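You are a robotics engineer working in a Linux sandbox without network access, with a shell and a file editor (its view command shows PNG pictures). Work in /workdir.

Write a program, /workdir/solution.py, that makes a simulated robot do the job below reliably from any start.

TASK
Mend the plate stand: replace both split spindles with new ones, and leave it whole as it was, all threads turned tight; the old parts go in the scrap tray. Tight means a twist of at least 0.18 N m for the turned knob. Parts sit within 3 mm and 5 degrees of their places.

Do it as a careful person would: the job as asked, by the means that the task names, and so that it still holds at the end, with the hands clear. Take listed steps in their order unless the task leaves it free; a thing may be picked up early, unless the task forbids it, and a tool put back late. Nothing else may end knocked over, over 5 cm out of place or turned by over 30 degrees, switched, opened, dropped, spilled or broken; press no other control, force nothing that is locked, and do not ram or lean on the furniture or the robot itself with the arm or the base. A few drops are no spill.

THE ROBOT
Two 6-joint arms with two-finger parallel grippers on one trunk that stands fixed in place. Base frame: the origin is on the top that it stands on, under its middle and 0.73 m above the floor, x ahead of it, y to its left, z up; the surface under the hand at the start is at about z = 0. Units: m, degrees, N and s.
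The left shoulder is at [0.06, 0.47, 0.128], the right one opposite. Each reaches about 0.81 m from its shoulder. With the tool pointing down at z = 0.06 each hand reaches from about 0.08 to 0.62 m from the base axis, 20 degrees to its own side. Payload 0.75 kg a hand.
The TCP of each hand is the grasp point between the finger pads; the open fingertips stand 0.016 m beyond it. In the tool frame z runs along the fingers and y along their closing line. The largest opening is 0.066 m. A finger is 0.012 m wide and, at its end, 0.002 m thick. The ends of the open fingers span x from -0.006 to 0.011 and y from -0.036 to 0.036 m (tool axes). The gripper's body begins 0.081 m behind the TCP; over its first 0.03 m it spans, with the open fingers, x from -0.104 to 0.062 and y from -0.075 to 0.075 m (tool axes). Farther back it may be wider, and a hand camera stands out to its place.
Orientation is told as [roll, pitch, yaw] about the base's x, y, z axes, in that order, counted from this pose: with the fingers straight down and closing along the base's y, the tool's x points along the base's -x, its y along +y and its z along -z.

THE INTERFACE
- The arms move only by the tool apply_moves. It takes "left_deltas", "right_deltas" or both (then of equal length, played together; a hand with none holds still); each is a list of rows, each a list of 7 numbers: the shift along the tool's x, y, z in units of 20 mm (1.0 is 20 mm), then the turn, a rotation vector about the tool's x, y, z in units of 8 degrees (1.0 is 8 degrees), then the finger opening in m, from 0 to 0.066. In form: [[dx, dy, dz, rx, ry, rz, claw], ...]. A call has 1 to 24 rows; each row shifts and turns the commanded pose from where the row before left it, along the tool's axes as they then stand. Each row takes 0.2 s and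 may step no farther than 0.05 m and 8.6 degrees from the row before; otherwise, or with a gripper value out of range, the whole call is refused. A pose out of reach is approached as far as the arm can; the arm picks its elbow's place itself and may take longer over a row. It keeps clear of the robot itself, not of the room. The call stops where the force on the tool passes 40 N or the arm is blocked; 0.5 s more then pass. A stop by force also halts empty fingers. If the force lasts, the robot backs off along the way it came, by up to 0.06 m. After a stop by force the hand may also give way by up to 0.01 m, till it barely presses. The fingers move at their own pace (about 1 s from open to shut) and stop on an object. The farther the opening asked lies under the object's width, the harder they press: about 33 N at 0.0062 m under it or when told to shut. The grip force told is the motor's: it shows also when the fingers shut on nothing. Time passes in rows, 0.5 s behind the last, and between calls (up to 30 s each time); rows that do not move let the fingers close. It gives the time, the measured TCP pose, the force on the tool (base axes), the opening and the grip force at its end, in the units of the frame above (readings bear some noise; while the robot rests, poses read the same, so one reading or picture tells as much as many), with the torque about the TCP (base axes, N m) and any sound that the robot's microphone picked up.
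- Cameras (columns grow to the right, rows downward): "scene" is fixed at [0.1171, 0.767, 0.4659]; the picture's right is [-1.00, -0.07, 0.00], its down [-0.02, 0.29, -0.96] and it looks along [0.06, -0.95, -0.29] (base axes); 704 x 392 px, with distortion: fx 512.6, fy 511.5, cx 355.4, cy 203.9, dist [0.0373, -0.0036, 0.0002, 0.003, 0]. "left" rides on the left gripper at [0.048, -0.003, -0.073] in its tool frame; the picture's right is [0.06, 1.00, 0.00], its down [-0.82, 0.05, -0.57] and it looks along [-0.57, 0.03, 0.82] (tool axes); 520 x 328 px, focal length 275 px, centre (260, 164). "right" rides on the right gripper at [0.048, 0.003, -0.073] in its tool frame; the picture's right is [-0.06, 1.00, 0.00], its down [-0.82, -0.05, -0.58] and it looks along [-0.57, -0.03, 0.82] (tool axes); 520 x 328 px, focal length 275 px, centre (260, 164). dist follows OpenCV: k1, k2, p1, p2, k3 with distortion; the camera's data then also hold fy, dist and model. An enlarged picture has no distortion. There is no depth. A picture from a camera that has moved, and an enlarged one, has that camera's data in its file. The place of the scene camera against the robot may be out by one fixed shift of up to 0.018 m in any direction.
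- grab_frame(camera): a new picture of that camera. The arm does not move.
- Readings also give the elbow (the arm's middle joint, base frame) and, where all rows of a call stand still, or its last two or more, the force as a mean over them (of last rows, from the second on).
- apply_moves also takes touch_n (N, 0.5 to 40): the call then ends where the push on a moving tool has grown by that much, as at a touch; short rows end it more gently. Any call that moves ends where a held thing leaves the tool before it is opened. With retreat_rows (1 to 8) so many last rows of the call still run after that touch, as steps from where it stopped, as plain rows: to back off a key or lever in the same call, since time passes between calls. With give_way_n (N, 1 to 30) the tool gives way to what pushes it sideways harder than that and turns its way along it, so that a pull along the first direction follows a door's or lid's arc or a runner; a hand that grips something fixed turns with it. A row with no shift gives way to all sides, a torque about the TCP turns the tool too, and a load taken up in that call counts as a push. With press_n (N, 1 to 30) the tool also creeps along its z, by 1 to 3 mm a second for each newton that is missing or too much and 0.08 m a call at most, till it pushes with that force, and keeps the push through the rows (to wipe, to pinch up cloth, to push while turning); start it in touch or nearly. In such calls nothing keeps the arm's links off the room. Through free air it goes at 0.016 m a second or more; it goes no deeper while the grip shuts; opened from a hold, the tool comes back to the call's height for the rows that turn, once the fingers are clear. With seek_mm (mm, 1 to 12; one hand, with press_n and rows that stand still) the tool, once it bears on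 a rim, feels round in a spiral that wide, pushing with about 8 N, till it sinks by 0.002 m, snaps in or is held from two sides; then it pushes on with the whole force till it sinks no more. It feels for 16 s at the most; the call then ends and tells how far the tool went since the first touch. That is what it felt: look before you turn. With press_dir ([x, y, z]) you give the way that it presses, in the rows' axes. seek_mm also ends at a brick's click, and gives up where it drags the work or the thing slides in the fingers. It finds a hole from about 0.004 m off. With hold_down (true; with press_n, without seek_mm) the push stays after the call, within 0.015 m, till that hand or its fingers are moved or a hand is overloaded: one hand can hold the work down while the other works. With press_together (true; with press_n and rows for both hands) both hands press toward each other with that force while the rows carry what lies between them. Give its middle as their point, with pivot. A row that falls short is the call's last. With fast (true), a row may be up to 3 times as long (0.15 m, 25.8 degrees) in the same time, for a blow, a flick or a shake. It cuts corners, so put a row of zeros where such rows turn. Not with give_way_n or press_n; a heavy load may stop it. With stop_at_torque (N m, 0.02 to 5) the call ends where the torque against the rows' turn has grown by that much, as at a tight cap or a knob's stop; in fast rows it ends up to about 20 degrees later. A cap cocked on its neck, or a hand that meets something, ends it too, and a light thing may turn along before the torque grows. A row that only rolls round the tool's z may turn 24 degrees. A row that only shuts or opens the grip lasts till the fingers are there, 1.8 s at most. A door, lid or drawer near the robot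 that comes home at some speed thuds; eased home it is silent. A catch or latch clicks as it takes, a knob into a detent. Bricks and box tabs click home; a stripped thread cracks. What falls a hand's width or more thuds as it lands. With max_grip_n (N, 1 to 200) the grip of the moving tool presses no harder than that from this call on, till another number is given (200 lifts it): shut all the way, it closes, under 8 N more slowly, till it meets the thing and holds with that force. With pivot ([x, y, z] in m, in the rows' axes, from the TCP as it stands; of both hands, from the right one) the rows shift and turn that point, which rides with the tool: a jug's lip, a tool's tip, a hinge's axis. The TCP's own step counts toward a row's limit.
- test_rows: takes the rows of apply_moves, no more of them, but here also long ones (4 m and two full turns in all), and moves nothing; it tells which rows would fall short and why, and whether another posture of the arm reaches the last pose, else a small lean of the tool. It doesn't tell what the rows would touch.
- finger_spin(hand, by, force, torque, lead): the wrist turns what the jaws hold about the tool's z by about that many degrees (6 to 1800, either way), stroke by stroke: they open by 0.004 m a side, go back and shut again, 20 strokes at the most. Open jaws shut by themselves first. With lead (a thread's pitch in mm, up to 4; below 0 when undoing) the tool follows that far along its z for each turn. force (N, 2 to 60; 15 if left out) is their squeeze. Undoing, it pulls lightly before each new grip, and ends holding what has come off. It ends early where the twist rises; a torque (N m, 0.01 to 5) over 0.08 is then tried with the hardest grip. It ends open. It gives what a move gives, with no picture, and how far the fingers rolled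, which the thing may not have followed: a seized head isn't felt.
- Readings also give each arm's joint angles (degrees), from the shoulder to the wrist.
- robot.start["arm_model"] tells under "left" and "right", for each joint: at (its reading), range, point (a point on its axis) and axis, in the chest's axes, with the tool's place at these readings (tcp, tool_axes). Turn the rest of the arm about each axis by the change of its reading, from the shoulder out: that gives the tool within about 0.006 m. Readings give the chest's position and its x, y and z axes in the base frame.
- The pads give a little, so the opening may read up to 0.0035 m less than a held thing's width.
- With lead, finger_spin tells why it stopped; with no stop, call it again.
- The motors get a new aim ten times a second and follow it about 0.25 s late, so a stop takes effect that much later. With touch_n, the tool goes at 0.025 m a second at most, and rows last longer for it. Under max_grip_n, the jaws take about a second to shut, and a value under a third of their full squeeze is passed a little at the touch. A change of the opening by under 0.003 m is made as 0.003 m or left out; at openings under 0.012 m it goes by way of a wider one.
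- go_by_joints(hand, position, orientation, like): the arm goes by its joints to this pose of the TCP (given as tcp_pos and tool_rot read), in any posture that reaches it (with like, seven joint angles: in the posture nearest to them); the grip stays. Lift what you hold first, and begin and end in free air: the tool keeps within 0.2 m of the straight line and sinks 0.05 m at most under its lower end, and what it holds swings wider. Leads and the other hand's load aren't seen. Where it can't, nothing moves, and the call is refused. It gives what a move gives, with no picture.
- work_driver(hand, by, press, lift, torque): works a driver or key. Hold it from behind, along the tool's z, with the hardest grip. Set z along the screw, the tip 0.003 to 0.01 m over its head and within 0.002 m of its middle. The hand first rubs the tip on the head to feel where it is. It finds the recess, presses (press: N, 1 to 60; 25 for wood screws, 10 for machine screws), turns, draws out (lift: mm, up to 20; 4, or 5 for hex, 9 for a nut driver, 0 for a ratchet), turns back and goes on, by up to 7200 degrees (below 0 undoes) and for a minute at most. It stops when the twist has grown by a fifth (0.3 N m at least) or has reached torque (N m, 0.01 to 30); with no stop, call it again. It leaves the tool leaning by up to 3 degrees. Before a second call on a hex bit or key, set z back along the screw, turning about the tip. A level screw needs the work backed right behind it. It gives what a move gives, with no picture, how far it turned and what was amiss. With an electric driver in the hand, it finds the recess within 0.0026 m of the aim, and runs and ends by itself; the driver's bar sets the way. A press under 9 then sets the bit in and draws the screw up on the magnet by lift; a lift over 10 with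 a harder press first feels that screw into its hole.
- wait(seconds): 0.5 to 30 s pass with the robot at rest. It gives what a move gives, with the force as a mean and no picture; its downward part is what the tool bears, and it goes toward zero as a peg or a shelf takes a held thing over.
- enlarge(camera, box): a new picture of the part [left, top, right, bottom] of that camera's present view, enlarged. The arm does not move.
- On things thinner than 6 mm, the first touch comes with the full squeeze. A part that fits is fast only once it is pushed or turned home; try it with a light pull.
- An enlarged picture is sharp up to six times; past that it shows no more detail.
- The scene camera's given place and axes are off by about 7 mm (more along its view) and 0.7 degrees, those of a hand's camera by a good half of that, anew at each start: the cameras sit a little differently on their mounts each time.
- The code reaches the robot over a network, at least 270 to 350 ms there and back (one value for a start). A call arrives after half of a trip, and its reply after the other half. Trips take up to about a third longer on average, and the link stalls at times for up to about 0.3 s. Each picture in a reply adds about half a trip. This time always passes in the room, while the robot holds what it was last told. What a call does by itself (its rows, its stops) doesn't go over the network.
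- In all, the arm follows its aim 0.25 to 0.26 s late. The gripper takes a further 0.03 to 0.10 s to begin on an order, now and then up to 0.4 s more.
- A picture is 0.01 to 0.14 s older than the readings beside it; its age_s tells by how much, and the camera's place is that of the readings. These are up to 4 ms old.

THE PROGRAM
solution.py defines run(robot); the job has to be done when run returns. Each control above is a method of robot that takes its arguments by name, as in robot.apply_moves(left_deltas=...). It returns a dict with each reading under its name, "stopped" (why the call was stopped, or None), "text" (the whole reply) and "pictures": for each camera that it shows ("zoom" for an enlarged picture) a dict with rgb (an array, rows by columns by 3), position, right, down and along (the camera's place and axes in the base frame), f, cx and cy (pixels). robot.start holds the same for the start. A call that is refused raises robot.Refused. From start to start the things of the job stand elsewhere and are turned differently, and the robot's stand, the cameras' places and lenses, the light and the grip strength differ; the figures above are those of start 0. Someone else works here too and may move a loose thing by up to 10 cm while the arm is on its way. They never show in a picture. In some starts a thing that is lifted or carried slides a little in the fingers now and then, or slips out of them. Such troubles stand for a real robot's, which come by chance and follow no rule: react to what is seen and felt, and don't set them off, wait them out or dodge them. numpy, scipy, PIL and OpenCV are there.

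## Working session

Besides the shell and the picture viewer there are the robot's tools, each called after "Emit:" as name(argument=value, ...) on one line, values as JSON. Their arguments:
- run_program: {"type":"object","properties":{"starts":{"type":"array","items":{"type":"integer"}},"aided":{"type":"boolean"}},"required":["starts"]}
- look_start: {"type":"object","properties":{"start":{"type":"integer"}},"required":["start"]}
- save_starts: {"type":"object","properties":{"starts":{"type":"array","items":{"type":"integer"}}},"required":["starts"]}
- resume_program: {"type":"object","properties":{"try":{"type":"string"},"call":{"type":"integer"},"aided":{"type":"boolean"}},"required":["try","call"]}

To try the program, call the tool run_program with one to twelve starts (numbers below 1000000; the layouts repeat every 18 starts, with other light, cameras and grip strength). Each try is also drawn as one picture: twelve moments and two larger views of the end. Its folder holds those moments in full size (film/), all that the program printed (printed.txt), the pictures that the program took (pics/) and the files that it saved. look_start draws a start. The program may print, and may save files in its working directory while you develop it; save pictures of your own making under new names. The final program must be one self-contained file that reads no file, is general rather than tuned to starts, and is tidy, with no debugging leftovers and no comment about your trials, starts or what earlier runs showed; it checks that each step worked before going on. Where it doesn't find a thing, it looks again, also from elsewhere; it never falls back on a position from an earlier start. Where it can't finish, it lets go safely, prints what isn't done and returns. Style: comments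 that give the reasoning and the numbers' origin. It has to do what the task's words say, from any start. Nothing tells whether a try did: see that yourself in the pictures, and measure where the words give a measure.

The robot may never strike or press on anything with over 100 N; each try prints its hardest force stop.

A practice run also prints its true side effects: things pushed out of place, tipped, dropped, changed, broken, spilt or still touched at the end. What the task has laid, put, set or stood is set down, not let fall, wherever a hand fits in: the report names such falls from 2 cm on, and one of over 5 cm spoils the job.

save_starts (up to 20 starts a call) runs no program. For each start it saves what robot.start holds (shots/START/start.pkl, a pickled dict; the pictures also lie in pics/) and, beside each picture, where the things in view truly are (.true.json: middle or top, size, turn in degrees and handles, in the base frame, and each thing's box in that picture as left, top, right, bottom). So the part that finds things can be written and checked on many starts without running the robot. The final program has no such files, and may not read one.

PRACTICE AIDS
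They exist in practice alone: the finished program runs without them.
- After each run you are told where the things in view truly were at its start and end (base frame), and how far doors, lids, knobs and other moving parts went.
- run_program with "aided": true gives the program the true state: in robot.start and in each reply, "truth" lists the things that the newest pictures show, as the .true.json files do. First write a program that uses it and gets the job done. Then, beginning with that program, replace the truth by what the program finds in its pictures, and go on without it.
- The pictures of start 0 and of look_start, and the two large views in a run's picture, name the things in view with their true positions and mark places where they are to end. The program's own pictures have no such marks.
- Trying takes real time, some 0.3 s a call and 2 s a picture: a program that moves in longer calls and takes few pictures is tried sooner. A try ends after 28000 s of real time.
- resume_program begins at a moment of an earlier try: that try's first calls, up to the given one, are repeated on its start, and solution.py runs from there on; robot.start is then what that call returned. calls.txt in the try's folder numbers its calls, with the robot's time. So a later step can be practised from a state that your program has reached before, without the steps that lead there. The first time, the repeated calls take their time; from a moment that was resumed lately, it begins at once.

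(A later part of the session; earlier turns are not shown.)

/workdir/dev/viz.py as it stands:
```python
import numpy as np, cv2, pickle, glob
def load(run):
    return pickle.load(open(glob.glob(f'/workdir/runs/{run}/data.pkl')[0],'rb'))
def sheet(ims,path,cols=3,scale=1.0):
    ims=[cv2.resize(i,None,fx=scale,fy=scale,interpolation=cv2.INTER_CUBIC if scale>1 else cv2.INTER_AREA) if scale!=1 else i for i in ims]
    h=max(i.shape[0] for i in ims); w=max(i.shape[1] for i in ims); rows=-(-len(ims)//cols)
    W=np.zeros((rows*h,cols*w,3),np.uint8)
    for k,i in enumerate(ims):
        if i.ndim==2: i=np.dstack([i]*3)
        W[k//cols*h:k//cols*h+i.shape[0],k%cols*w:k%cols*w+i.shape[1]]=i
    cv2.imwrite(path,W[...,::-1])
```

```bash
cd /workdir; ls; ls dev dev/src; wc -l dev/src/*.py dev/dv.py; cat dev/src/a_geometry.py dev/src/b_filter.py dev/src/c_shapes.py
```

```text
dev
pics
runs
shots
solution.py
start0
dev:
__pycache__
build.py
core.py
dv.py
ex.py
models.py
src
t1.py
t10.py
t2.py
t3.py
t4.py
t5.py
t6.py
t7.py
t8.py
t9.py
vis.py
viz.py

dev/src:
a_geometry.py
b_filter.py
c_shapes.py
d_vision.py
e_arm.py
f_world.py
  147 dev/src/a_geometry.py
  114 dev/src/b_filter.py
  125 dev/src/c_shapes.py
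  215 dev/src/d_vision.py
  261 dev/src/e_arm.py
   92 dev/src/f_world.py
  108 dev/dv.py
 1062 total
import itertools

import cv2
import numpy as np
from scipy.spatial.transform import Rotation

MM, DEG = 0.001, np.pi / 180
X, Y, Z = np.eye(3)


class Trouble(Exception):
    """A step that did not work and that the program cannot put right."""


# ---------------------------------------------------------------- geometry

def turn(axis, angle):
    """Rotation about coordinate axis 0, 1 or 2; takes arrays of angles too."""
    c, s = np.cos(angle), np.sin(angle)
    R = np.zeros(np.shape(angle) + (3, 3))
    i, j = (axis + 1) % 3, (axis + 2) % 3
    R[..., axis, axis] = 1
    R[..., i, i] = R[..., j, j] = c
    R[..., j, i], R[..., i, j] = s, -s
    return R


def rot(vector):
    return cv2.Rodrigues(np.array(vector, float))[0]


def rotvec(R):
    return Rotation.from_matrix(R).as_rotvec()


def pose(p=(0, 0, 0), R=np.eye(3)):
    T = np.eye(4)
    T[:3, :3], T[:3, 3] = R, p
    return T


def flat(x, y, yaw, z=0):
    return pose((x, y, z), turn(2, yaw))


def inv(T):
    return pose(-T[:3, :3].T @ T[:3, 3], T[:3, :3].T)


def apply(T, points):
    return np.asarray(points) @ T[:3, :3].T + T[:3, 3]


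def raised(T, height):
    return pose(height * Z) @ T


def unit(v):
    return v / (np.linalg.norm(v, axis=-1, keepdims=True) + 1e-12)


def heading(v):
    return np.arctan2(v[1], v[0])


def angle(a, b):
    return np.arccos(np.clip(unit(a) @ unit(b), -1, 1))


def apart(A, B):
    """Distance and angle between two poses."""
    return np.linalg.norm(A[:3, 3] - B[:3, 3]), np.linalg.norm(rotvec(A[:3, :3].T @ B[:3, :3]))


def between(A, B, t):
    R = A[:3, :3] @ rot(t * rotvec(A[:3, :3].T @ B[:3, :3]))
    return pose((1 - t) * A[:3, 3] + t * B[:3, 3], R)


def adjoint(T):
    """Maps a small shift and turn in the frame T to one about the world's origin."""
    R = T[:3, :3]
    return np.block([[R, np.cross(T[:3, 3], R.T).T], [np.zeros((3, 3)), R]])


def spread(shift, tilt):
    """Six standard deviations from mm and degrees, each one number or three."""
    return np.r_[np.broadcast_to(shift, 3) * MM, np.broadcast_to(tilt, 3) * DEG]


DOWN = np.diag([-1., 1, -1])        # the tool's axes at roll, pitch and yaw 0


def tool_pose(p, yaw, tilt=0, roll=0):
    """The fingers point down, and by `tilt` towards the heading `yaw`."""
    return pose(p, turn(2, yaw) @ turn(1, -tilt) @ turn(0, roll) @ DOWN)


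# -------------------------------------------------------------- kinematics
# Link sizes as robot.start["arm_model"] gives them. The upper arm is cranked.
UPPER, FORE, HAND, CRANK = 0.30594, 0.3, 0.1997, 11.31 * DEG


def chain(q):
    """Elbow, wrist and the link rotations in the shoulder's frame; q may be a stack."""
    q = np.moveaxis(np.asarray(q), -1, 0)
    A = turn(2, q[0])
    elbow = (A @ turn(1, q[1] + CRANK))[..., 2] * UPPER
    B = A @ turn(1, q[1] + q[2])
    C = B @ turn(2, q[3]) @ turn(1, q[4])
    return elbow, elbow + B[..., 2] * FORE, A, B, C @ turn(2, q[5]), C


def forward(q):
    _, wrist, _, _, D, _ = chain(q)
    return pose(wrist + D[:, 2] * HAND, D)


def inverse(T):
    """The elbow-up joint angles for a tool pose in the shoulder's frame, or None."""
    w = T[:3, 3] - T[:3, 2] * HAND
    d = np.linalg.norm(w)
    if not 0.05 < d < UPPER + FORE:
        return None
    swing, lean = heading(w), np.arctan2(np.hypot(w[0], w[1]), w[2])
    upper = lean - np.arccos((UPPER**2 + d * d - FORE**2) / (2 * UPPER * d)) - CRANK
    fore = lean + np.arccos((FORE**2 + d * d - UPPER**2) / (2 * FORE * d))
    M = (turn(2, swing) @ turn(1, fore)).T @ T[:3, :3]
    return np.array([swing, upper, fore - upper, np.arctan2(M[1, 2], M[0, 2]),
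                     np.arccos(np.clip(M[2, 2], -1, 1)), np.arctan2(M[2, 1], -M[2, 0])])


def joint_axes(q):
    """Each joint's axis and a point on it."""
    elbow, wrist, A, B, D, C = chain(q)
    return (np.array([Z, A[:, 1], A[:, 1], B[:, 2], C[:, 1], D[:, 2]]),
            np.array([0 * Z, 0 * Z, elbow, wrist, wrist, wrist]))


def weight_torque(q):
    """Torque of the links' weight on each joint; rough masses do, as the give is estimated."""
    axes, points = joint_axes(q)
    hand = points[3] + chain(q)[4] @ [-0.015, 0, 0.07]
    torque = np.zeros(6)
    for last, mass, at in ((1, 0.8, points[2] / 2), (2, 0.6, (points[2] + points[3]) / 2), (5, 0.9, hand)):
        torque[:last + 1] += (axes * np.cross(at - points, -9.81 * mass * Z)).sum(1)[:last + 1]
    return torque


# -------------------------------------------------------------- estimation
# The readings are millimetres and degrees off, and the tenons need better than a millimetre.
# So one Kalman filter holds the errors of both arms and all cameras together with the poses
# of all things, and every picture refines all of them. Its z = 0 is the table top.

class Filter:
    SIZE = 160

    def __init__(self):
        self.P = np.zeros((self.SIZE, self.SIZE))
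        self.frames, self.used = [], 0

    def claim(self, frame, sigma):
        k = slice(self.used, self.used + len(sigma))
        self.used = k.stop
        self.P[k, k] = np.diag(sigma**2)
        self.frames.append(frame)
        return k

    def root(self):
        """S with S S' = P: errors are S z with z of unit spread."""
        value, vector = np.linalg.eigh(self.P)
        keep = value > 1e-14
        return vector[:, keep] * np.sqrt(value[keep])

    def correct(self, dx):
        for frame in self.frames:
            frame.correct(dx[frame.k])

    def save(self):
        return self.P.copy(), [(f.parent, f.local.copy()) for f in self.frames]

    def restore(self, saved):
        self.P = saved[0].copy()
        for frame, (parent, local) in zip(self.frames, saved[1]):
            frame.parent, frame.local = parent, local.copy()


class Frame:
    """An uncertain pose `local` in its parent frame (None is the table)."""

    def __init__(self, filter_, parent, local, sigma):
        self.filter, self.parent, self.local = filter_, parent, local
        self.k = filter_.claim(self, sigma)

    @property
    def T(self):
        return self.local if self.parent is None else self.parent.T @ self.local

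    @property
    def p(self):
        return self.T[:3, 3]

    def jacobian(self):
        """How the frame moves in the world with each of the filter's errors."""
        A = np.zeros((6, Filter.SIZE)) if self.parent is None else self.parent.jacobian()
        A[:, self.k] += adjoint(self.T)
        return A

    def correct(self, dx):
        self.local = self.local @ pose(dx[:3], rot(dx[3:]))

    def loosen(self, sigma):
        self.filter.P[self.k, self.k] += np.diag(sigma**2)

    def put(self, parent, local, sigma):
        """Forget what was known of this pose and start from a new one."""
        self.parent, self.local = parent, local
        self.filter.P[self.k, :] = self.filter.P[:, self.k] = 0
        self.loosen(sigma)

    def attach(self, parent):
        """Ride on another frame from now on, with all that is known kept."""
        T, A = self.T, self.jacobian()
        if parent is not None:
            A = A - parent.jacobian()
        M = np.eye(Filter.SIZE)
        M[self.k] = adjoint(inv(T)) @ A
        self.filter.P = M @ self.filter.P @ M.T
        self.parent, self.local = parent, T if parent is None else inv(parent.T) @ T


class Joints(Frame):
    """An arm's chain. `local` holds each joint's zero error, and its give in rad per N m."""

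    def __init__(self, filter_, shoulder):
        sigma = np.array([2, 2, 2, 2, 2, 2, 0, 0.4, 0.4, 1, 1, 0]) * DEG
        super().__init__(filter_, shoulder, np.zeros(12), sigma)
        self.q = np.zeros(6)

    def true(self, q):
        return q + self.local[:6] + self.local[6:] * weight_torque(q)

    def reading(self, q_true):
        q = q_true - self.local[:6]
        for _ in range(2):
            q = q + q_true - self.true(q)
        return q

    @property
    def T(self):
        return self.parent.T @ forward(self.true(self.q))

    def jacobian(self):
        axes, points = joint_axes(self.true(self.q))
        J = adjoint(self.parent.T) @ np.vstack([np.cross(points, axes).T, axes.T])
        A = self.parent.jacobian()
        A[:, self.k] += np.hstack([J, J * weight_torque(self.q)])
        return A

    def correct(self, dx):
        self.local = self.local + dx


# ------------------------------------------------------------------ shapes

class Thing(Frame):
    """A rigid thing of boxes (two corners) and lathe-turned parts (x, y, profile of r and z), in mm."""

    def __init__(self, filter_, name, boxes=(), lathes=()):
        super().__init__(filter_, None, np.eye(4), np.zeros(6))
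        self.name, self.known = name, False
        self.boxes = np.array(boxes, float).reshape(-1, 2, 3) * MM
        self.lathes = [(np.array([x, y]) * MM, np.array(p, float) * MM) for x, y, p in lathes]
        hulls = [[[*(o - p[:, 0].max()), p[0, 1]], [*(o + p[:, 0].max()), p[-1, 1]]] for o, p in self.lathes]
        self.hulls = np.concatenate([self.boxes, np.reshape(hulls, (-1, 2, 3))])
        self.lo, self.hi = self.hulls[:, 0].min(0), self.hulls[:, 1].max(0)

    def put(self, parent, local, sigma):
        super().put(parent, local, sigma)
        self.known = True

    @property
    def middle(self):
        return apply(self.T, (self.lo + self.hi) / 2)

    def corners(self):
        return np.array(list(itertools.product(*zip(self.lo, self.hi))))

    def outline(self, eye, step):
        """Points on the edges that face `eye`, `step` rad apart, each with its tangent, its outward
        normal and whether it borders on the background. All in the thing's own frame."""
        parts = []

        def add(points, tangents, normals, rim=True):
            parts.append(np.column_stack([points, *(np.broadcast_to(a, points.shape) for a in (tangents, normals)),
                                          np.full(len(points), rim)]))

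        def along(length, distance):
            n = max(1, int(length / distance / step))
            return (np.arange(n) + 0.5) / n

        for box, a, i, j in itertools.product(self.boxes, range(3), (0, 1), (0, 1)):
            u, v = (a + 1) % 3, (a + 2) % 3
            faces = (eye[u] > box[i, u]) == i, (eye[v] > box[j, v]) == j
            if any(faces):
                p, normal = box.mean(0), np.zeros(3)
                p[u], p[v], normal[u], normal[v] = box[i, u], box[j, v], 2 * i - 1, 2 * j - 1
                length = box[1, a] - box[0, a]
                t = along(length, np.linalg.norm(p - eye)) - 0.5
                add(p + np.outer(t * length, np.eye(3)[a]), np.eye(3)[a], normal, not all(faces))
        for o, profile in self.lathes:
            rho, phi = np.hypot(*(eye[:2] - o)) + 1e-9, heading(eye[:2] - o)
            distance = np.hypot(rho, eye[2] - profile[:, 1].mean())
            runs = np.diff(profile, axis=0)
            slopes = unit(runs)
            for i, ((r, z), (dr, dz)) in enumerate(zip(profile, slopes)):
                grazing = (dz * r - dr * (z - eye[2])) / (dz * rho + 1e-12)
                if abs(grazing) < 1:                        # the two silhouette lines of this cone
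                    rz = profile[i] + np.outer(along(np.hypot(*runs[i]), distance), runs[i])
                    for a in (phi + np.arccos(grazing), phi - np.arccos(grazing)):
                        out = np.array([np.cos(a), np.sin(a)])
                        add(np.column_stack([o + rz[:, :1] * out, rz[:, 1]]), [*(out * dr), dz], [*(out * dz), -dr])
                if i and r > 0 and slopes[i - 1, 0] * dz > slopes[i - 1, 1] * dr:   # a convex rim
                    a = phi + 2 * np.pi * along(2 * np.pi * r, distance * 0.8)
                    seen = [s[1] * (rho * np.cos(a - phi) - r) > s[0] * (eye[2] - z) for s in slopes[i - 1:i + 1]]
                    a = a[seen[0] != seen[1]]
                    out, s = np.column_stack([np.cos(a), np.sin(a), 0 * a]), slopes[i - 1] + slopes[i]
                    add([*o, z] + r * out, np.cross(Z, out), out * s[1] - Z * s[0])
        parts = np.vstack(parts)
        return parts[:, :3], parts[:, 3:6], parts[:, 6:9], parts[:, 9] > 0

    def hides(self, eye, points, grow=-0.3 * MM):
        """Which of the points (own frame) the thing covers as seen from `eye`."""
        d = points - eye
        d[abs(d) < 1e-9] = 1e-9
        hidden = np.zeros(len(d), bool)

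        def crosses(box, rays):
            t0, t1 = (box[0] - grow - eye) / rays, (box[1] + grow - eye) / rays
            enter, leave = np.minimum(t0, t1).max(1), np.maximum(t0, t1).min(1)
            return (enter < leave) & (enter < 1) & (leave > 0)

        for box in self.boxes:
            hidden |= crosses(box, d)
        for (o, profile), hull in zip(self.lathes, self.hulls[len(self.boxes):]):
            near = np.flatnonzero(crosses(hull, d))
            e, rays = eye[:2] - o, d[near]
            levels = np.linspace(profile[0, 1] + 2e-4, profile[-1, 1] - 2e-4, 24)
            closest = -(rays[:, :2] @ e) / (rays[:, :2]**2).sum(1)
            t = np.clip(np.column_stack([closest, (levels - eye[2]) / rays[:, 2:]]), 0, 1)
            r = np.interp(eye[2] + t * rays[:, 2:], profile[:, 1], profile[:, 0], -1, -1)
            hidden[near] |= (np.hypot(e[0] + t * rays[:, :1], e[1] + t * rays[:, 1:2]) < r + grow).any(1)
        return hidden

    def distance(self, points, T=None):
        """Distance of world points from the thing, below zero inside it."""
        p = apply(inv(self.T if T is None else T), points)[..., None, :]
        out = np.maximum(self.hulls[:, 0] - p, p - self.hulls[:, 1])
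        return (np.linalg.norm(np.maximum(out, 0), axis=-1) + np.minimum(out.max(-1), 0)).min(-1)

    def balls(self):
        """A row of balls (x, y, z, r) that stands for a slim thing when it is carried."""
        size = self.hi - self.lo
        r, axis = np.sort(size)[1] / 2, np.eye(3)[size.argmax()]
        steps = np.linspace(-1, 1, int(size.max() / r / 1.5) + 1) * (size.max() / 2 - r)
        return np.column_stack([(self.lo + self.hi) / 2 + np.outer(steps, axis), np.full(len(steps), r)])


# Sizes in mm, measured from close pictures. The stand's x runs along it, y from front to back.
ROW_Y, POST_X, HOLE_X = -45, (-118, 118), (-70.5, -23.5, 23.5, 70.5)
SEAT_Z, BASE_Z, RAIL_Z, KNOB_Z, STUD_Z = 22, 36, 156, 176, 188
POST = [(0, 36), (10.5, 36), (10.5, 52), (8, 57), (10.3, 63), (8.3, 71), (10, 96), (8.3, 121), (10.3, 129), (8, 135),
        (10.5, 140), (10.5, 156), (3, 156), (3, 188), (0, 188)]
DOWEL = [(0, 36), (5.5, 36), (5.5, 101), (0, 101)]
STAND = dict(
    boxes=[[(-140, -65, 12), (140, -25, 36)], [(-140, 25, 12), (140, 65, 36)], [(-126, -75, 0), (-102.5, 75, 12)],
           [(102.5, -75, 0), (126, 75, 12)], [(-135, 33.4, 101), (135, 57, 115)]],
    lathes=[(x, ROW_Y, POST) for x in POST_X] + [(x, 45, DOWEL) for x in (-117.5, *HOLE_X, 117.5)])
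RAIL = dict(boxes=[[(-135, -13, 0), (135, 13, 20)]])
KNOB = dict(lathes=[(0, 0, [(0, 0), (11, 0), (11, 4), (8.5, 8), (14.5, 14), (14.5, 26.3), (8, 33), (0, 35)])])
HALF_SPINDLE = [(0, 0), (3, 0), (4, 1.5), (4, 14), (6.5, 14), (6.5, 22), (4.8, 26), (6.2, 31), (5, 37), (6.5, 64)]
SPINDLE = dict(lathes=[(0, 0, HALF_SPINDLE + [(r, 148 - z) for r, z in HALF_SPINDLE[::-1]])])
BLOCK = dict(boxes=[[(-25, -50, 0), (25, 50, 22)]])
TRAY = dict(boxes=[[(-42.5, -95, 0), (42.5, 95, 4)], [(-42.5, -95, 0), (-39.5, 95, 30)], [(39.5, -95, 0), (42.5, 95, 30)],
                   [(-42.5, -95, 0), (42.5, -92, 30)], [(-42.5, 92, 0), (42.5, 95, 30)]])
LEAFLET = dict(boxes=[[(-210, -97, 0), (210, 97, 265)]])
```

```bash
cd /workdir; cat dev/src/d_vision.py
```

```text
# ------------------------------------------------------------------ vision

# A finger's outline in the tool's frame (mm; y counts from the pad), measured in the hand's own
# pictures: up the near outer edge, over the tip and down the far inner edge. Then its knuckle.
FINGER = np.array([(16.75, 19.15, -25), (8.16, 1.69, 16.61), (8.16, 0.08, 16.61), (-1.68, 0, 16.45),
                   (-15.55, 3.82, -22)])
KNUCKLE = np.array([(31, 4, -46), (31, 80, -46)])
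# Relative changes of red, green and blue become one of brightness and two of hue, so that the light
# does not matter. The woods differ little in hue, so hue counts more.
TONES = np.array([(1 / 3, 3, 0), (1 / 3, -3, 2), (1 / 3, 0, -2)], np.float32)


def finger(points, gap, side):
    return (points * MM + [0, gap / 2, 0]) * [1, side, 1]


class View:
    """One picture, with the frame of the camera that took it."""

    def __init__(self, picture, camera):
        self.camera, self.rgb, self.f = camera, picture["rgb"], picture["f"]
        self.centre = np.array([picture["cx"], picture["cy"]]) - 0.5
        self.size = np.array(self.rgb.shape[1::-1])
        if "dist" in picture:
            def matrix(fy):
                return np.array([[self.f, 0, self.centre[0]], [0, fy, self.centre[1]], [0, 0, 1]])
            self.rgb = cv2.undistort(self.rgb, matrix(picture["fy"]), np.array(picture["dist"]), None, matrix(self.f))
        self.smooth = cv2.GaussianBlur(self.rgb.astype(np.float32), (0, 0), 0.7) + 12
        self.mask = np.zeros(self.rgb.shape[:2], np.uint8)      # the hand's own fingers
        self.balls = np.zeros((0, 4))                           # arms that may stand in the way
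        self.T = camera.T

    def pixels(self, points):
        p = (np.asarray(points) - self.T[:3, 3]) @ self.T[:3, :3]
        return p[..., :2] / np.maximum(p[..., 2:], 1e-3) * self.f + self.centre

    def rays(self, pixels):
        d = (np.asarray(pixels, float) - self.centre) / self.f
        return unit(np.concatenate([d, np.ones_like(d[..., :1])], -1) @ self.T[:3, :3].T)

    def mask_fingers(self, tool, gap):
        for side in (-1, 1):
            blade = self.pixels(apply(tool, finger(FINGER, gap, side)))
            knuckle = self.pixels(apply(tool, finger(KNUCKLE, gap, side)))
            far = blade[4] + 2 * (blade[4] - blade[3])
            for shape in ([*blade[:4], far], [blade[0], *knuckle, [knuckle[1, 0], far[1]], far]):
                cv2.fillPoly(self.mask, [np.clip(shape, -3e4, 3e4).astype(np.int32)], 1)
        self.mask = cv2.dilate(self.mask, np.ones((9, 9)))

    def inside(self, u, border=3):
        return (u > border).all(-1) & (u < self.size - 1 - border).all(-1)

    def visible(self, points, things):
        u = self.pixels(points)
        free = self.inside(u)
        free[free] = self.mask[u[free, 1].astype(int), u[free, 0].astype(int)] == 0
        eye = self.T[:3, 3]
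        if len(self.balls):
            d, c = points[free] - eye, self.balls[:, :3] - eye
            t = np.clip(d @ c.T / (d * d).sum(1)[:, None], 0, 1)
            free[free] = (np.linalg.norm(t[..., None] * d[:, None] - c, axis=2) > self.balls[:, 3]).all(1)
        for thing in things:
            back = inv(thing.T)
            free[free] = ~thing.hides(apply(back, eye), apply(back, points[free]))
        return free

    def edges(self, things, others, step=5):
        """Where the things' edges should show: world points, pixels, normals and the thing's number."""
        self.T, parts = self.camera.T, []
        for number, thing in enumerate(things):
            T = thing.T
            points, tangents, normals, rim = thing.outline(apply(inv(T), self.T[:3, 3]), step / self.f)
            parts.append(np.column_stack([apply(T, points), tangents @ T[:3, :3].T, normals @ T[:3, :3].T, rim,
                                          np.full(len(rim), number)]))
        parts = np.vstack(parts)
        parts = parts[self.visible(parts[:, :3], {*things, *others})]
        return self.project(parts[:, :3], parts[:, 3:6], parts[:, 6:9]) + (parts[:, 10].astype(int),)

    def project(self, points, tangents, normals):
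        u = self.pixels(points)
        n = unit((self.pixels(points + 1e-4 * tangents) - u)[..., ::-1] * 1e4 * [1, -1])
        outward = ((self.pixels(points + 1e-4 * normals) - u) * n).sum(-1, keepdims=True) >= 0
        return points, u, np.where(outward, n, -n)

    def steps_across(self, u, n, reach):
        """The steps in tone within `reach` pixels along the normals: offsets, strengths, tone changes."""
        k, rgb = np.arange(-reach - 2, reach + 3), 0
        for aside in (-1.5, 0, 1.5):
            at = ((u + aside * n[:, ::-1] * [1, -1])[:, None] + k[:, None] * n[:, None]).astype(np.float32)
            rgb += cv2.remap(self.smooth, at[..., 0], at[..., 1], cv2.INTER_LINEAR, borderMode=cv2.BORDER_REPLICATE)
        slope, level = (rgb[:, 2:] - rgb[:, :-2]) / 2, rgb[:, 2:-2]
        changes = [s / level @ TONES for s in (slope[:, :-2], slope[:, 1:-1], slope[:, 2:])]
        a, b, c = np.linalg.norm(changes, axis=-1)
        offsets = k[2:-2] + np.clip(0.5 * (a - c) / np.minimum(a - 2 * b + c, -1e-9), -0.5, 0.5)
        return offsets, np.where((b >= a) & (b > c), b, 0), changes[1]

    def sensitivity(self, points, n):
        """Pixels along the normal per small world shift and turn of the points."""
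        R = self.T[:3, :3]
        p = (points - self.T[:3, 3]) @ R
        J = (np.column_stack([n, -(n * p[:, :2]).sum(1) / p[:, 2]]) * (self.f / p[:, 2:])) @ R.T
        return np.hstack([J, np.cross(points, J)])

    def edge_maps(self):
        """For eight directions, how much an edge that runs that way stands out near each pixel."""
        if not hasattr(self, "maps"):
            tones = np.log(self.smooth) @ TONES
            gx, gy = cv2.Sobel(tones, -1, 1, 0) / 8, cv2.Sobel(tones, -1, 0, 1) / 8
            total, maps = (gx**2 + gy**2).sum(2), []
            for a in np.arange(8) * np.pi / 8:
                share = ((gx * np.cos(a) + gy * np.sin(a))**2).sum(2) / (total + 1e-9)
                m = (share**3 * total / (total + 0.04**2)).astype(np.float32)
                m = cv2.GaussianBlur(cv2.dilate(m, np.ones((3, 3))), (0, 0), 1.5)
                m -= cv2.blur(m, (21, 21))
                m[self.mask > 0] = m[[0, -1]] = m[:, [0, -1]] = 0
                maps.append(m)
            self.maps = np.array(maps)
        return self.maps

    def support(self, u, n):
        """Sum of the edge maps over the last axis of pixels and normals."""
        way = np.round(np.arctan2(n[..., 1], n[..., 0]) * 8 / np.pi).astype(int) % 8
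        u = np.clip(np.round(u), 0, self.size - 1).astype(int)
        return self.edge_maps()[way, u[..., 1], u[..., 0]].sum(-1)


def match(offsets, strength, H, z, sigma):
    """Softly pair edge points with the steps in the picture and solve for the whitened errors `z`."""
    dz = np.zeros_like(z)
    for _ in range(5):
        fit = strength * np.exp(-0.5 * ((offsets - (H @ dz)[:, None]) / sigma)**2)
        total = fit.sum(1)
        target, weight = (fit * offsets).sum(1) / (total + 1e-9), total / (total + 0.15)
        # Neighbouring points on an edge err alike, so each counts as half a measurement.
        weighted = H.T * weight * 0.5 / sigma**2
        information = weighted @ H + np.eye(len(z))
        dz = np.linalg.solve(information, weighted @ target - z)
    return dz, information, weight


def calibrate_camera(view, tool, gap):
    """Find how a hand's camera sits on its mount from the outline of the dark fingers."""
    filter_ = tool.filter
    S = filter_.root()
    z = np.zeros(S.shape[1])
    for reach, sigma in ((36, 16), (24, 9), (14, 5), (8, 2.5), (4, 1.2), (3, 0.7), (3, 0.6)):
        view.T, parts = view.camera.T, []
        for side, (i, count, start, end) in itertools.product((-1, 1), ((0, 20, .3, .97), (2, 5, .2, .8), (3, 24, .03, .95))):
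            a, b = apply(tool.T, finger(FINGER[i:i + 2], gap, side))
            outward = tool.T[:3, :3] @ ([1, side, 0] if i == 0 else [0, -side, 0])
            parts.append(view.project(a + np.outer(np.linspace(start, end, count), b - a), b - a, outward))
        points, u, n = map(np.vstack, zip(*parts))
        points, u, n = (a[view.inside(u)] for a in (points, u, n))
        offsets, strength, slope = view.steps_across(u, n, reach)
        strength = np.where(slope[..., 0] > 0, strength, 0)**2
        H = view.sensitivity(points, n) @ (tool.jacobian() - view.camera.jacobian()) @ S
        dz, information, weight = match(offsets, strength / (strength + 0.1**2), H, z, sigma)
        z += dz
        filter_.correct(S @ dz)
    filter_.P = S @ np.linalg.solve(information, S.T)
    return weight.mean()


def align(view, things, others, S, rng):
    """Where the filter is too unsure to pair edges one by one: draw likely errors, keep those under
    which the edges lie best on the picture's, and draw again around them."""
    points, u, n, owner = view.edges(things, others, step=7)
    if len(u) < 8:
        return np.zeros(S.shape[1])
    H, camera = np.zeros((len(u), 2, S.shape[1])), view.camera.jacobian()
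    for number, thing in enumerate(things):
        mine, A = owner == number, (thing.jacobian() - camera) @ S
        for axis in (0, 1):
            H[mine, axis] = view.sensitivity(points[mine], np.tile(np.eye(2)[axis], (mine.sum(), 1))) @ A
    U, size, V = np.linalg.svd(H.reshape(2 * len(u), -1) / np.sqrt(len(u)), full_matrices=False)
    keep = size > 0.8                                   # the errors that move the edges by about a pixel
    if size[0] < 2:
        return np.zeros(S.shape[1])
    modes = (U * size)[:, keep].T * np.sqrt(len(u))
    best, reach = np.zeros((1, keep.sum())), np.full(keep.sum(), 1.3)
    for count in (6000, 2400, 1600, 1000, 600):
        draws = best[rng.integers(len(best), size=count)] + rng.normal(size=(count, keep.sum())) * reach
        draws = np.vstack([best, draws])
        score = np.concatenate([view.support(u + (d @ modes).reshape(len(d), -1, 2), n)
                                for d in np.array_split(draws, 8)]) / len(u) - 0.002 * (draws**2).sum(1)
        best = draws[np.argsort(-score)[:count // 100]]
        reach = np.minimum(reach * 0.75, count / 1000 / size[keep])
    return V[keep].T @ best[0]


def fit_edges(view, things, others, rng):
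    """Refine the filter until the things' edges lie on the picture's. Returns, for each thing, how
    many of its edge points should show and the share of them that was found."""
    filter_ = view.camera.filter
    S = filter_.root()
    z = align(view, things, others, S, rng)
    filter_.correct(S @ z)
    for sigma in (3.5, 2.2, 1.4, 0.9, 0.9):
        points, u, n, owner = view.edges(things, others)
        if len(u) < 8:
            return {thing: (0, 0) for thing in things}
        offsets, strength, _ = view.steps_across(u, n, int(2.2 * sigma + 2))
        J, camera = view.sensitivity(points, n), view.camera.jacobian()
        H = np.zeros((len(u), len(z)))
        for number, thing in enumerate(things):
            H[owner == number] = J[owner == number] @ ((thing.jacobian() - camera) @ S)
        dz, information, weight = match(offsets, strength**2 / (strength**2 + 0.025**2), H, z, sigma)
        z += dz
        filter_.correct(S @ dz)
    filter_.P = S @ np.linalg.solve(information, S.T)
    view.T, view.surprise = view.camera.T, np.linalg.norm(z)
    return {thing: ((owner == k).sum(), weight[owner == k].sum() / max(1, (owner == k).sum()))
            for k, thing in enumerate(things)}
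```

```bash
cd /workdir; cat dev/src/e_arm.py
```

```text
# ------------------------------------------------------------------- an arm

OPEN = 0.066
# Balls (x, y, z, r in mm, tool frame) that cover a finger, y from its pad, and the gripper's body.
FINGER_BALLS = np.array([(3, 2, 11, 5.5), (2, 4, 0, 9), (1, 9, -17, 15), (2, 12, -38, 22), (6, 12, -62, 26)])
BODY_BALLS = np.array([(x, y, -104, 24) for x in (-82, -50, -18, 12, 40) for y in (-52, -17, 17, 52)]
                      + [(48, 0, -80, 14), (-70, 0, -140, 35), (0, 0, -150, 48), (0, 0, -200, 45)])


def camera_pose(picture):
    axes = np.column_stack([picture["right"], picture["down"], picture["along"]])
    return pose(picture["position"], Rotation.from_matrix(axes).as_matrix())


class Lag:
    """How far each joint rests from its command: an offset, a sag with the links' weight, and friction
    against the way it last moved. Learnt as the arm moves, from values seen on small test steps."""
    SCATTER = np.array([0.09, 0.11, 0.13, 0.1, 0.15, 0.14]) * DEG      # the joints stick and slip by this much

    def __init__(self):
        self.mean = np.array([(0, 0, 0.28), (0, -0.14, 0.5), (0, -0.17, 0.48), (0, 0, 0.15), (0, 0, 0.2), (0, 0, 0.3)]) * DEG
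        self.P = np.tile(np.diag([0.5, 0.1, 0.12])**2, (6, 1, 1)) * DEG**2

    @staticmethod
    def terms(q, way):
        return np.column_stack([np.ones(6), weight_torque(q), way])

    def __call__(self, q, way):
        return (self.terms(q, way) * self.mean).sum(1)

    def learn(self, q, way, lag, travel):
        """Returns the offsets found: by so much the command is not where it was believed to be."""
        self.P[:, 0, 0] += (0.01 * travel)**2 + (0.02 * DEG)**2
        h = self.terms(q, way)
        Ph = np.einsum("jab,jb->ja", self.P, h)
        gain = Ph / ((h * Ph).sum(1) + self.SCATTER**2)[:, None] * abs(way)[:, None]
        self.mean += gain * (lag - self(q, way))[:, None]
        self.P -= gain[:, :, None] * Ph[:, None, :]
        offsets, self.mean[:, 0] = self.mean[:, 0].copy(), 0
        return offsets

    def forget_offsets(self):
        self.P[:, 0, 0] += (0.5 * DEG)**2


class Arm:
    """Moves one hand to true poses. It plans in the joints, where friction and sag can be undone."""

    def __init__(self, world, name):
        self.world, self.robot, self.name = world, world.robot, name
        side = 1 if name == "left" else -1
        self.shoulder = pose((0.06, 0.47 * side, 0.128))
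        # Joint ranges with a margin. The first joint meets the trunk at 78 degrees inwards, and an
        # upper arm that leans far back may touch the room behind the shoulder.
        swing = (-76.5, 65) if side > 0 else (-65, 76.5)
        self.limits = np.array([swing, (-40, 67), (18, 165), (-170, 170), (12, 123), (-170, 170)]).T * DEG
        self.base = Frame(world.filter, None, self.shoulder, spread(4, 1))
        self.joints = Joints(world.filter, self.base)
        self.tool = Frame(world.filter, self.joints, np.eye(4), np.zeros(6))    # what the model misses here
        self.lag = Lag()
        self.held, self.grip = None, OPEN
        self.read(self.robot.start)
        mount = inv(self.reading) @ camera_pose(self.robot.start["pictures"][name])
        self.camera = Frame(world.filter, self.tool, mount, spread((3, 3, 5), 0.3))
        self.anchor()

    @property
    def T(self):
        return self.tool.T

    @property
    def q_true(self):
        return self.joints.true(self.q)

    def read(self, reply):
        def value(key):
            return np.array(reply[f"{self.name}_{key}"])
        R = Rotation.from_euler("xyz", value("tool_rot"), degrees=True).as_matrix() @ DOWN
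        self.reading = pose(value("tcp_pos"), R)
        self.gap, self.squeeze = float(value("finger_gap")), float(value("grip_force"))
        self.force, self.torque = value("ft_force"), value("ft_torque")
        self.q = inverse(inv(self.shoulder) @ self.reading)
        # What the arm's model misses (0.7 mm, 0.3 degrees) changes as the joints move, over some 15 degrees.
        kept = np.exp(-np.linalg.norm(self.q - self.joints.q) / (15 * DEG))
        P, k = self.world.filter.P, self.tool.k
        P[k, :] *= kept
        P[:, k] *= kept
        self.tool.local = between(np.eye(4), self.tool.local, kept)
        self.tool.loosen(spread(0.7, 0.3) * np.sqrt(1 - kept**2))
        self.joints.q = self.q

    def solve(self, T):
        """The true joint angles for a true tool pose, or None if it is out of reach."""
        q = inverse(inv(self.base.T) @ T @ inv(self.tool.local))
        if q is not None:
            read = q - self.joints.local[:6]
            if (read > self.limits[0]).all() and (read < self.limits[1]).all():
                return q
        return None

    def balls(self, q, gap, load=()):
        """World balls (..., n, 4) that cover the arm at true joint angles `q`, with `load` in its hand."""
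        fingers = [(FINGER_BALLS * MM + [0, gap / 2, 0, 0]) * [1, side, 1, 1] for side in (-1, 1)]
        hand = np.vstack([*fingers, BODY_BALLS * MM, np.reshape(load, (-1, 4))])
        elbow, wrist, _, _, D, _ = chain(q)
        points = wrist[..., None, :] + (hand[:, :3] + HAND * Z) @ np.swapaxes(D, -1, -2)
        links = [elbow * t for t in (0.6, 0.8, 1)] + [elbow + (wrist - elbow) * t for t in (0.2, 0.4, 0.6, 0.8)]
        points = apply(self.base.T, np.concatenate([points, np.stack(links, -2)], -2))
        radii = np.r_[hand[:, 3], [0.045] * len(links)]
        return np.concatenate([points, np.broadcast_to(radii[:, None], points.shape[:-1] + (1,))], -1)

    def load(self, thing=None, grasp=None):
        """The balls of a thing held with `grasp` (its pose in the tool's frame); by default of what is held."""
        if thing is None:
            if self.held is None:
                return ()
            thing, grasp = self.held, self.held.local
        balls = thing.balls()
        return np.column_stack([apply(grasp, balls[:, :3]), balls[:, 3]])

    def call(self, control, **arguments):
        reply = getattr(self.robot, control)(**arguments)
        self.world.read(reply)
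        self.lost = bool(reply["stopped"]) or "short" in reply["text"]
        return reply

    def row(self, before):
        step = inv(before) @ forward(self.command)
        return np.r_[step[:3, 3] / 0.02, rotvec(step[:3, :3]) / (8 * DEG), self.grip].tolist()

    def play(self, path, grip=None, touching=False, **options):
        """Send joint readings to pass through, one a row, each with the lag added that it will meet.
        While `touching` something, the joints' lag tells of the push and is not learnt from.
        Returns whether all rows ran."""
        self.grip = self.grip if grip is None else grip
        start, rows, way = self.q, [], np.zeros(6)
        for q in path:
            moves = abs(q - self.aim) > 0.03 * DEG
            way, self.aim = np.where(moves, np.sign(q - self.aim), way), np.where(moves, q, self.aim)
            before = forward(self.command)
            self.command = np.where(way != 0, self.aim + self.lag(self.aim, way), self.command)
            rows.append(self.row(before))
        for i in range(0, len(rows), 24):
            self.call("apply_moves", **{f"{self.name}_deltas": rows[i:i + 24]}, **options)
            if self.lost:
                self.anchor()
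                return False
        if not touching:
            self.command = self.command - self.lag.learn(self.q, way, self.command - self.q, np.linalg.norm(self.q - start))
            self.aim = self.q
        return True

    def anchor(self):
        """After a stop or a control that moves by itself, the command is only known from the readings."""
        self.aim, self.command = self.q, self.q + self.lag(self.q, np.zeros(6))
        self.lag.forget_offsets()

    def rows(self, corners, step):
        """Joint readings along straight joint-space legs, close enough for one row each."""
        path = []
        for a, b in zip(corners, corners[1:]):
            fine = [forward(q) for q in np.linspace(a, b, 9)]
            size = np.max([apart(A, B) for A, B in zip(fine, fine[1:])], 0) * 8
            path += list(np.linspace(a, b, int(max(size[0] / step, size[1] / (5.5 * DEG))) + 2)[1:])
        return [self.joints.reading(q) for q in path]

    def line(self, T, step=0.02, **options):
        """Move the tool straight to a true pose."""
        start = self.T
        distance, turned = apart(start, T)
        count = int(max(distance / step, turned / (5.5 * DEG))) + 1
        path = [inverse(inv(self.base.T) @ between(start, T, t) @ inv(self.tool.local))
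                for t in np.arange(1, count + 1) / count]
        if any(q is None for q in path):
            raise Trouble(f"the {self.name} hand cannot reach that far")
        return self.play([self.joints.reading(q) for q in path], **options)

    def settle(self, T, tolerance=0.6 * MM, points=((0, 0, 0),), tries=8):
        """Creep up on a true pose until the `points` (tool frame) are within the tolerance; height counts
        half. Each joint that moves scatters anew, so only those are moved that are worth it."""
        for attempt in range(tries + 1):
            A, at = self.joints.jacobian()[:, self.joints.k][:, :6], apply(self.T, points)
            weight = np.array([1, 1, 0.5]) / np.sqrt(len(at))
            J = np.vstack([(A[:3] + np.cross(A[3:].T, p).T) * weight[:, None] for p in at] + [0.04 * A[3:]])
            miss = np.r_[((apply(T, points) - at) * weight).ravel(), 0.04 * rotvec(T[:3, :3] @ self.T[:3, :3].T)]
            if np.linalg.norm(miss) < tolerance or attempt == tries:
                return np.linalg.norm(miss)
            options = []
            for used in map(np.array, itertools.islice(itertools.product((False, True), repeat=6), 1, None)):
                step = np.zeros(6)
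                step[used] = np.linalg.lstsq(J[:, used], miss, rcond=None)[0]
                options.append((((miss - J @ step)**2).sum() + 0.5 * ((J * Lag.SCATTER * used)**2).sum(), step))
            self.play([self.q + min(options, key=lambda o: o[0])[1]])

    def fingers(self, grip):
        """Open or shut the fingers. The command goes to the middle of the joints' friction first, or the
        shaking would let the arm creep towards it."""
        before, self.grip, self.aim = forward(self.command), grip, self.q
        self.command = self.q + self.lag(self.q, np.zeros(6))
        self.call("apply_moves", **{f"{self.name}_deltas": [self.row(before), self.row(forward(self.command))]})
        if self.lost:
            self.anchor()

    def room(self, T, gap, load=(), ignore=()):
        """The clearance that the arm would have at a true tool pose; -1 if it cannot get there."""
        q = self.solve(T)
        return -1 if q is None else float(self.world.clearance(self, q, gap, load, ignore))

    def travel(self, T, margin=0.025):
        """Go round everything that is known to a true pose."""
        for _ in range(3):
            goal = self.solve(T)
            if goal is None:
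                raise Trouble(f"the {self.name} hand cannot reach that place")
            if self.play(self.rows(self.route(goal, margin), 0.03 if self.held else 0.038)):
                return
        raise Trouble(f"the {self.name} arm is held up on its way")

    def route(self, goal, margin):
        """Corners of a free path in the joints: two random trees grow together, then shortcuts are taken."""
        start, rng, load, gap = self.q_true, self.world.rng, self.load(), max(self.gap, self.grip)
        weights = np.array([0.5, 0.5, 0.4, 0.2, 0.25, 0.12])          # about m of travel per rad
        ends = np.array([start, goal])
        room = self.world.clearance(self, ends, gap, load)

        def free(a, b):
            q = np.linspace(a, b, int(np.linalg.norm((a - b) * weights) / 0.012) + 2)
            # Close to its two ends a path need be no freer than they are.
            away = np.linalg.norm((q[:, None] - ends) * weights, axis=2)
            need = np.minimum(margin, (room - 0.002 + 0.15 * away).min(1))
            return (self.world.clearance(self, q, gap, load) >= need).all()

        path, trees = [start, goal], ([[start]], [[goal]])
        for attempt in itertools.count():
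            if attempt == 0 and free(start, goal):
                return path
            if attempt > 600:
                raise Trouble(f"no free way for the {self.name} arm")
            mine, other = trees[attempt % 2], trees[1 - attempt % 2]
            branch = mine[rng.integers(len(mine))]
            q = branch[-1] + rng.normal(size=6) * rng.uniform(0.02, 0.1) / weights + [0, -0.1, -0.05, 0, 0, 0]
            q = np.clip(q, *(self.limits + self.joints.local[:6]))
            if free(branch[-1], q):
                mine.append(branch + [q])
                nearest = min(other, key=lambda b: np.linalg.norm((b[-1] - q) * weights))
                if free(q, nearest[-1]):
                    path = (mine[-1] + nearest[::-1])[::-1 if attempt % 2 else 1]
                    break
        for _ in range(40):
            s = np.sort(rng.uniform(0, len(path) - 1, 2))
            i, j = s.astype(int)
            a, b = (path[k] + (t - k) * (path[k + 1] - path[k]) for k, t in zip((i, j), s))
            if i < j and free(a, b):
                path = path[:i + 1] + [a, b] + path[j + 1:]
        corners = [start]
        while len(path) > 1:
            path = path[next((k for k in range(len(path) - 1, 1, -1) if free(path[0], path[k])), 1):]
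            corners.append(path[0])
        return corners
```

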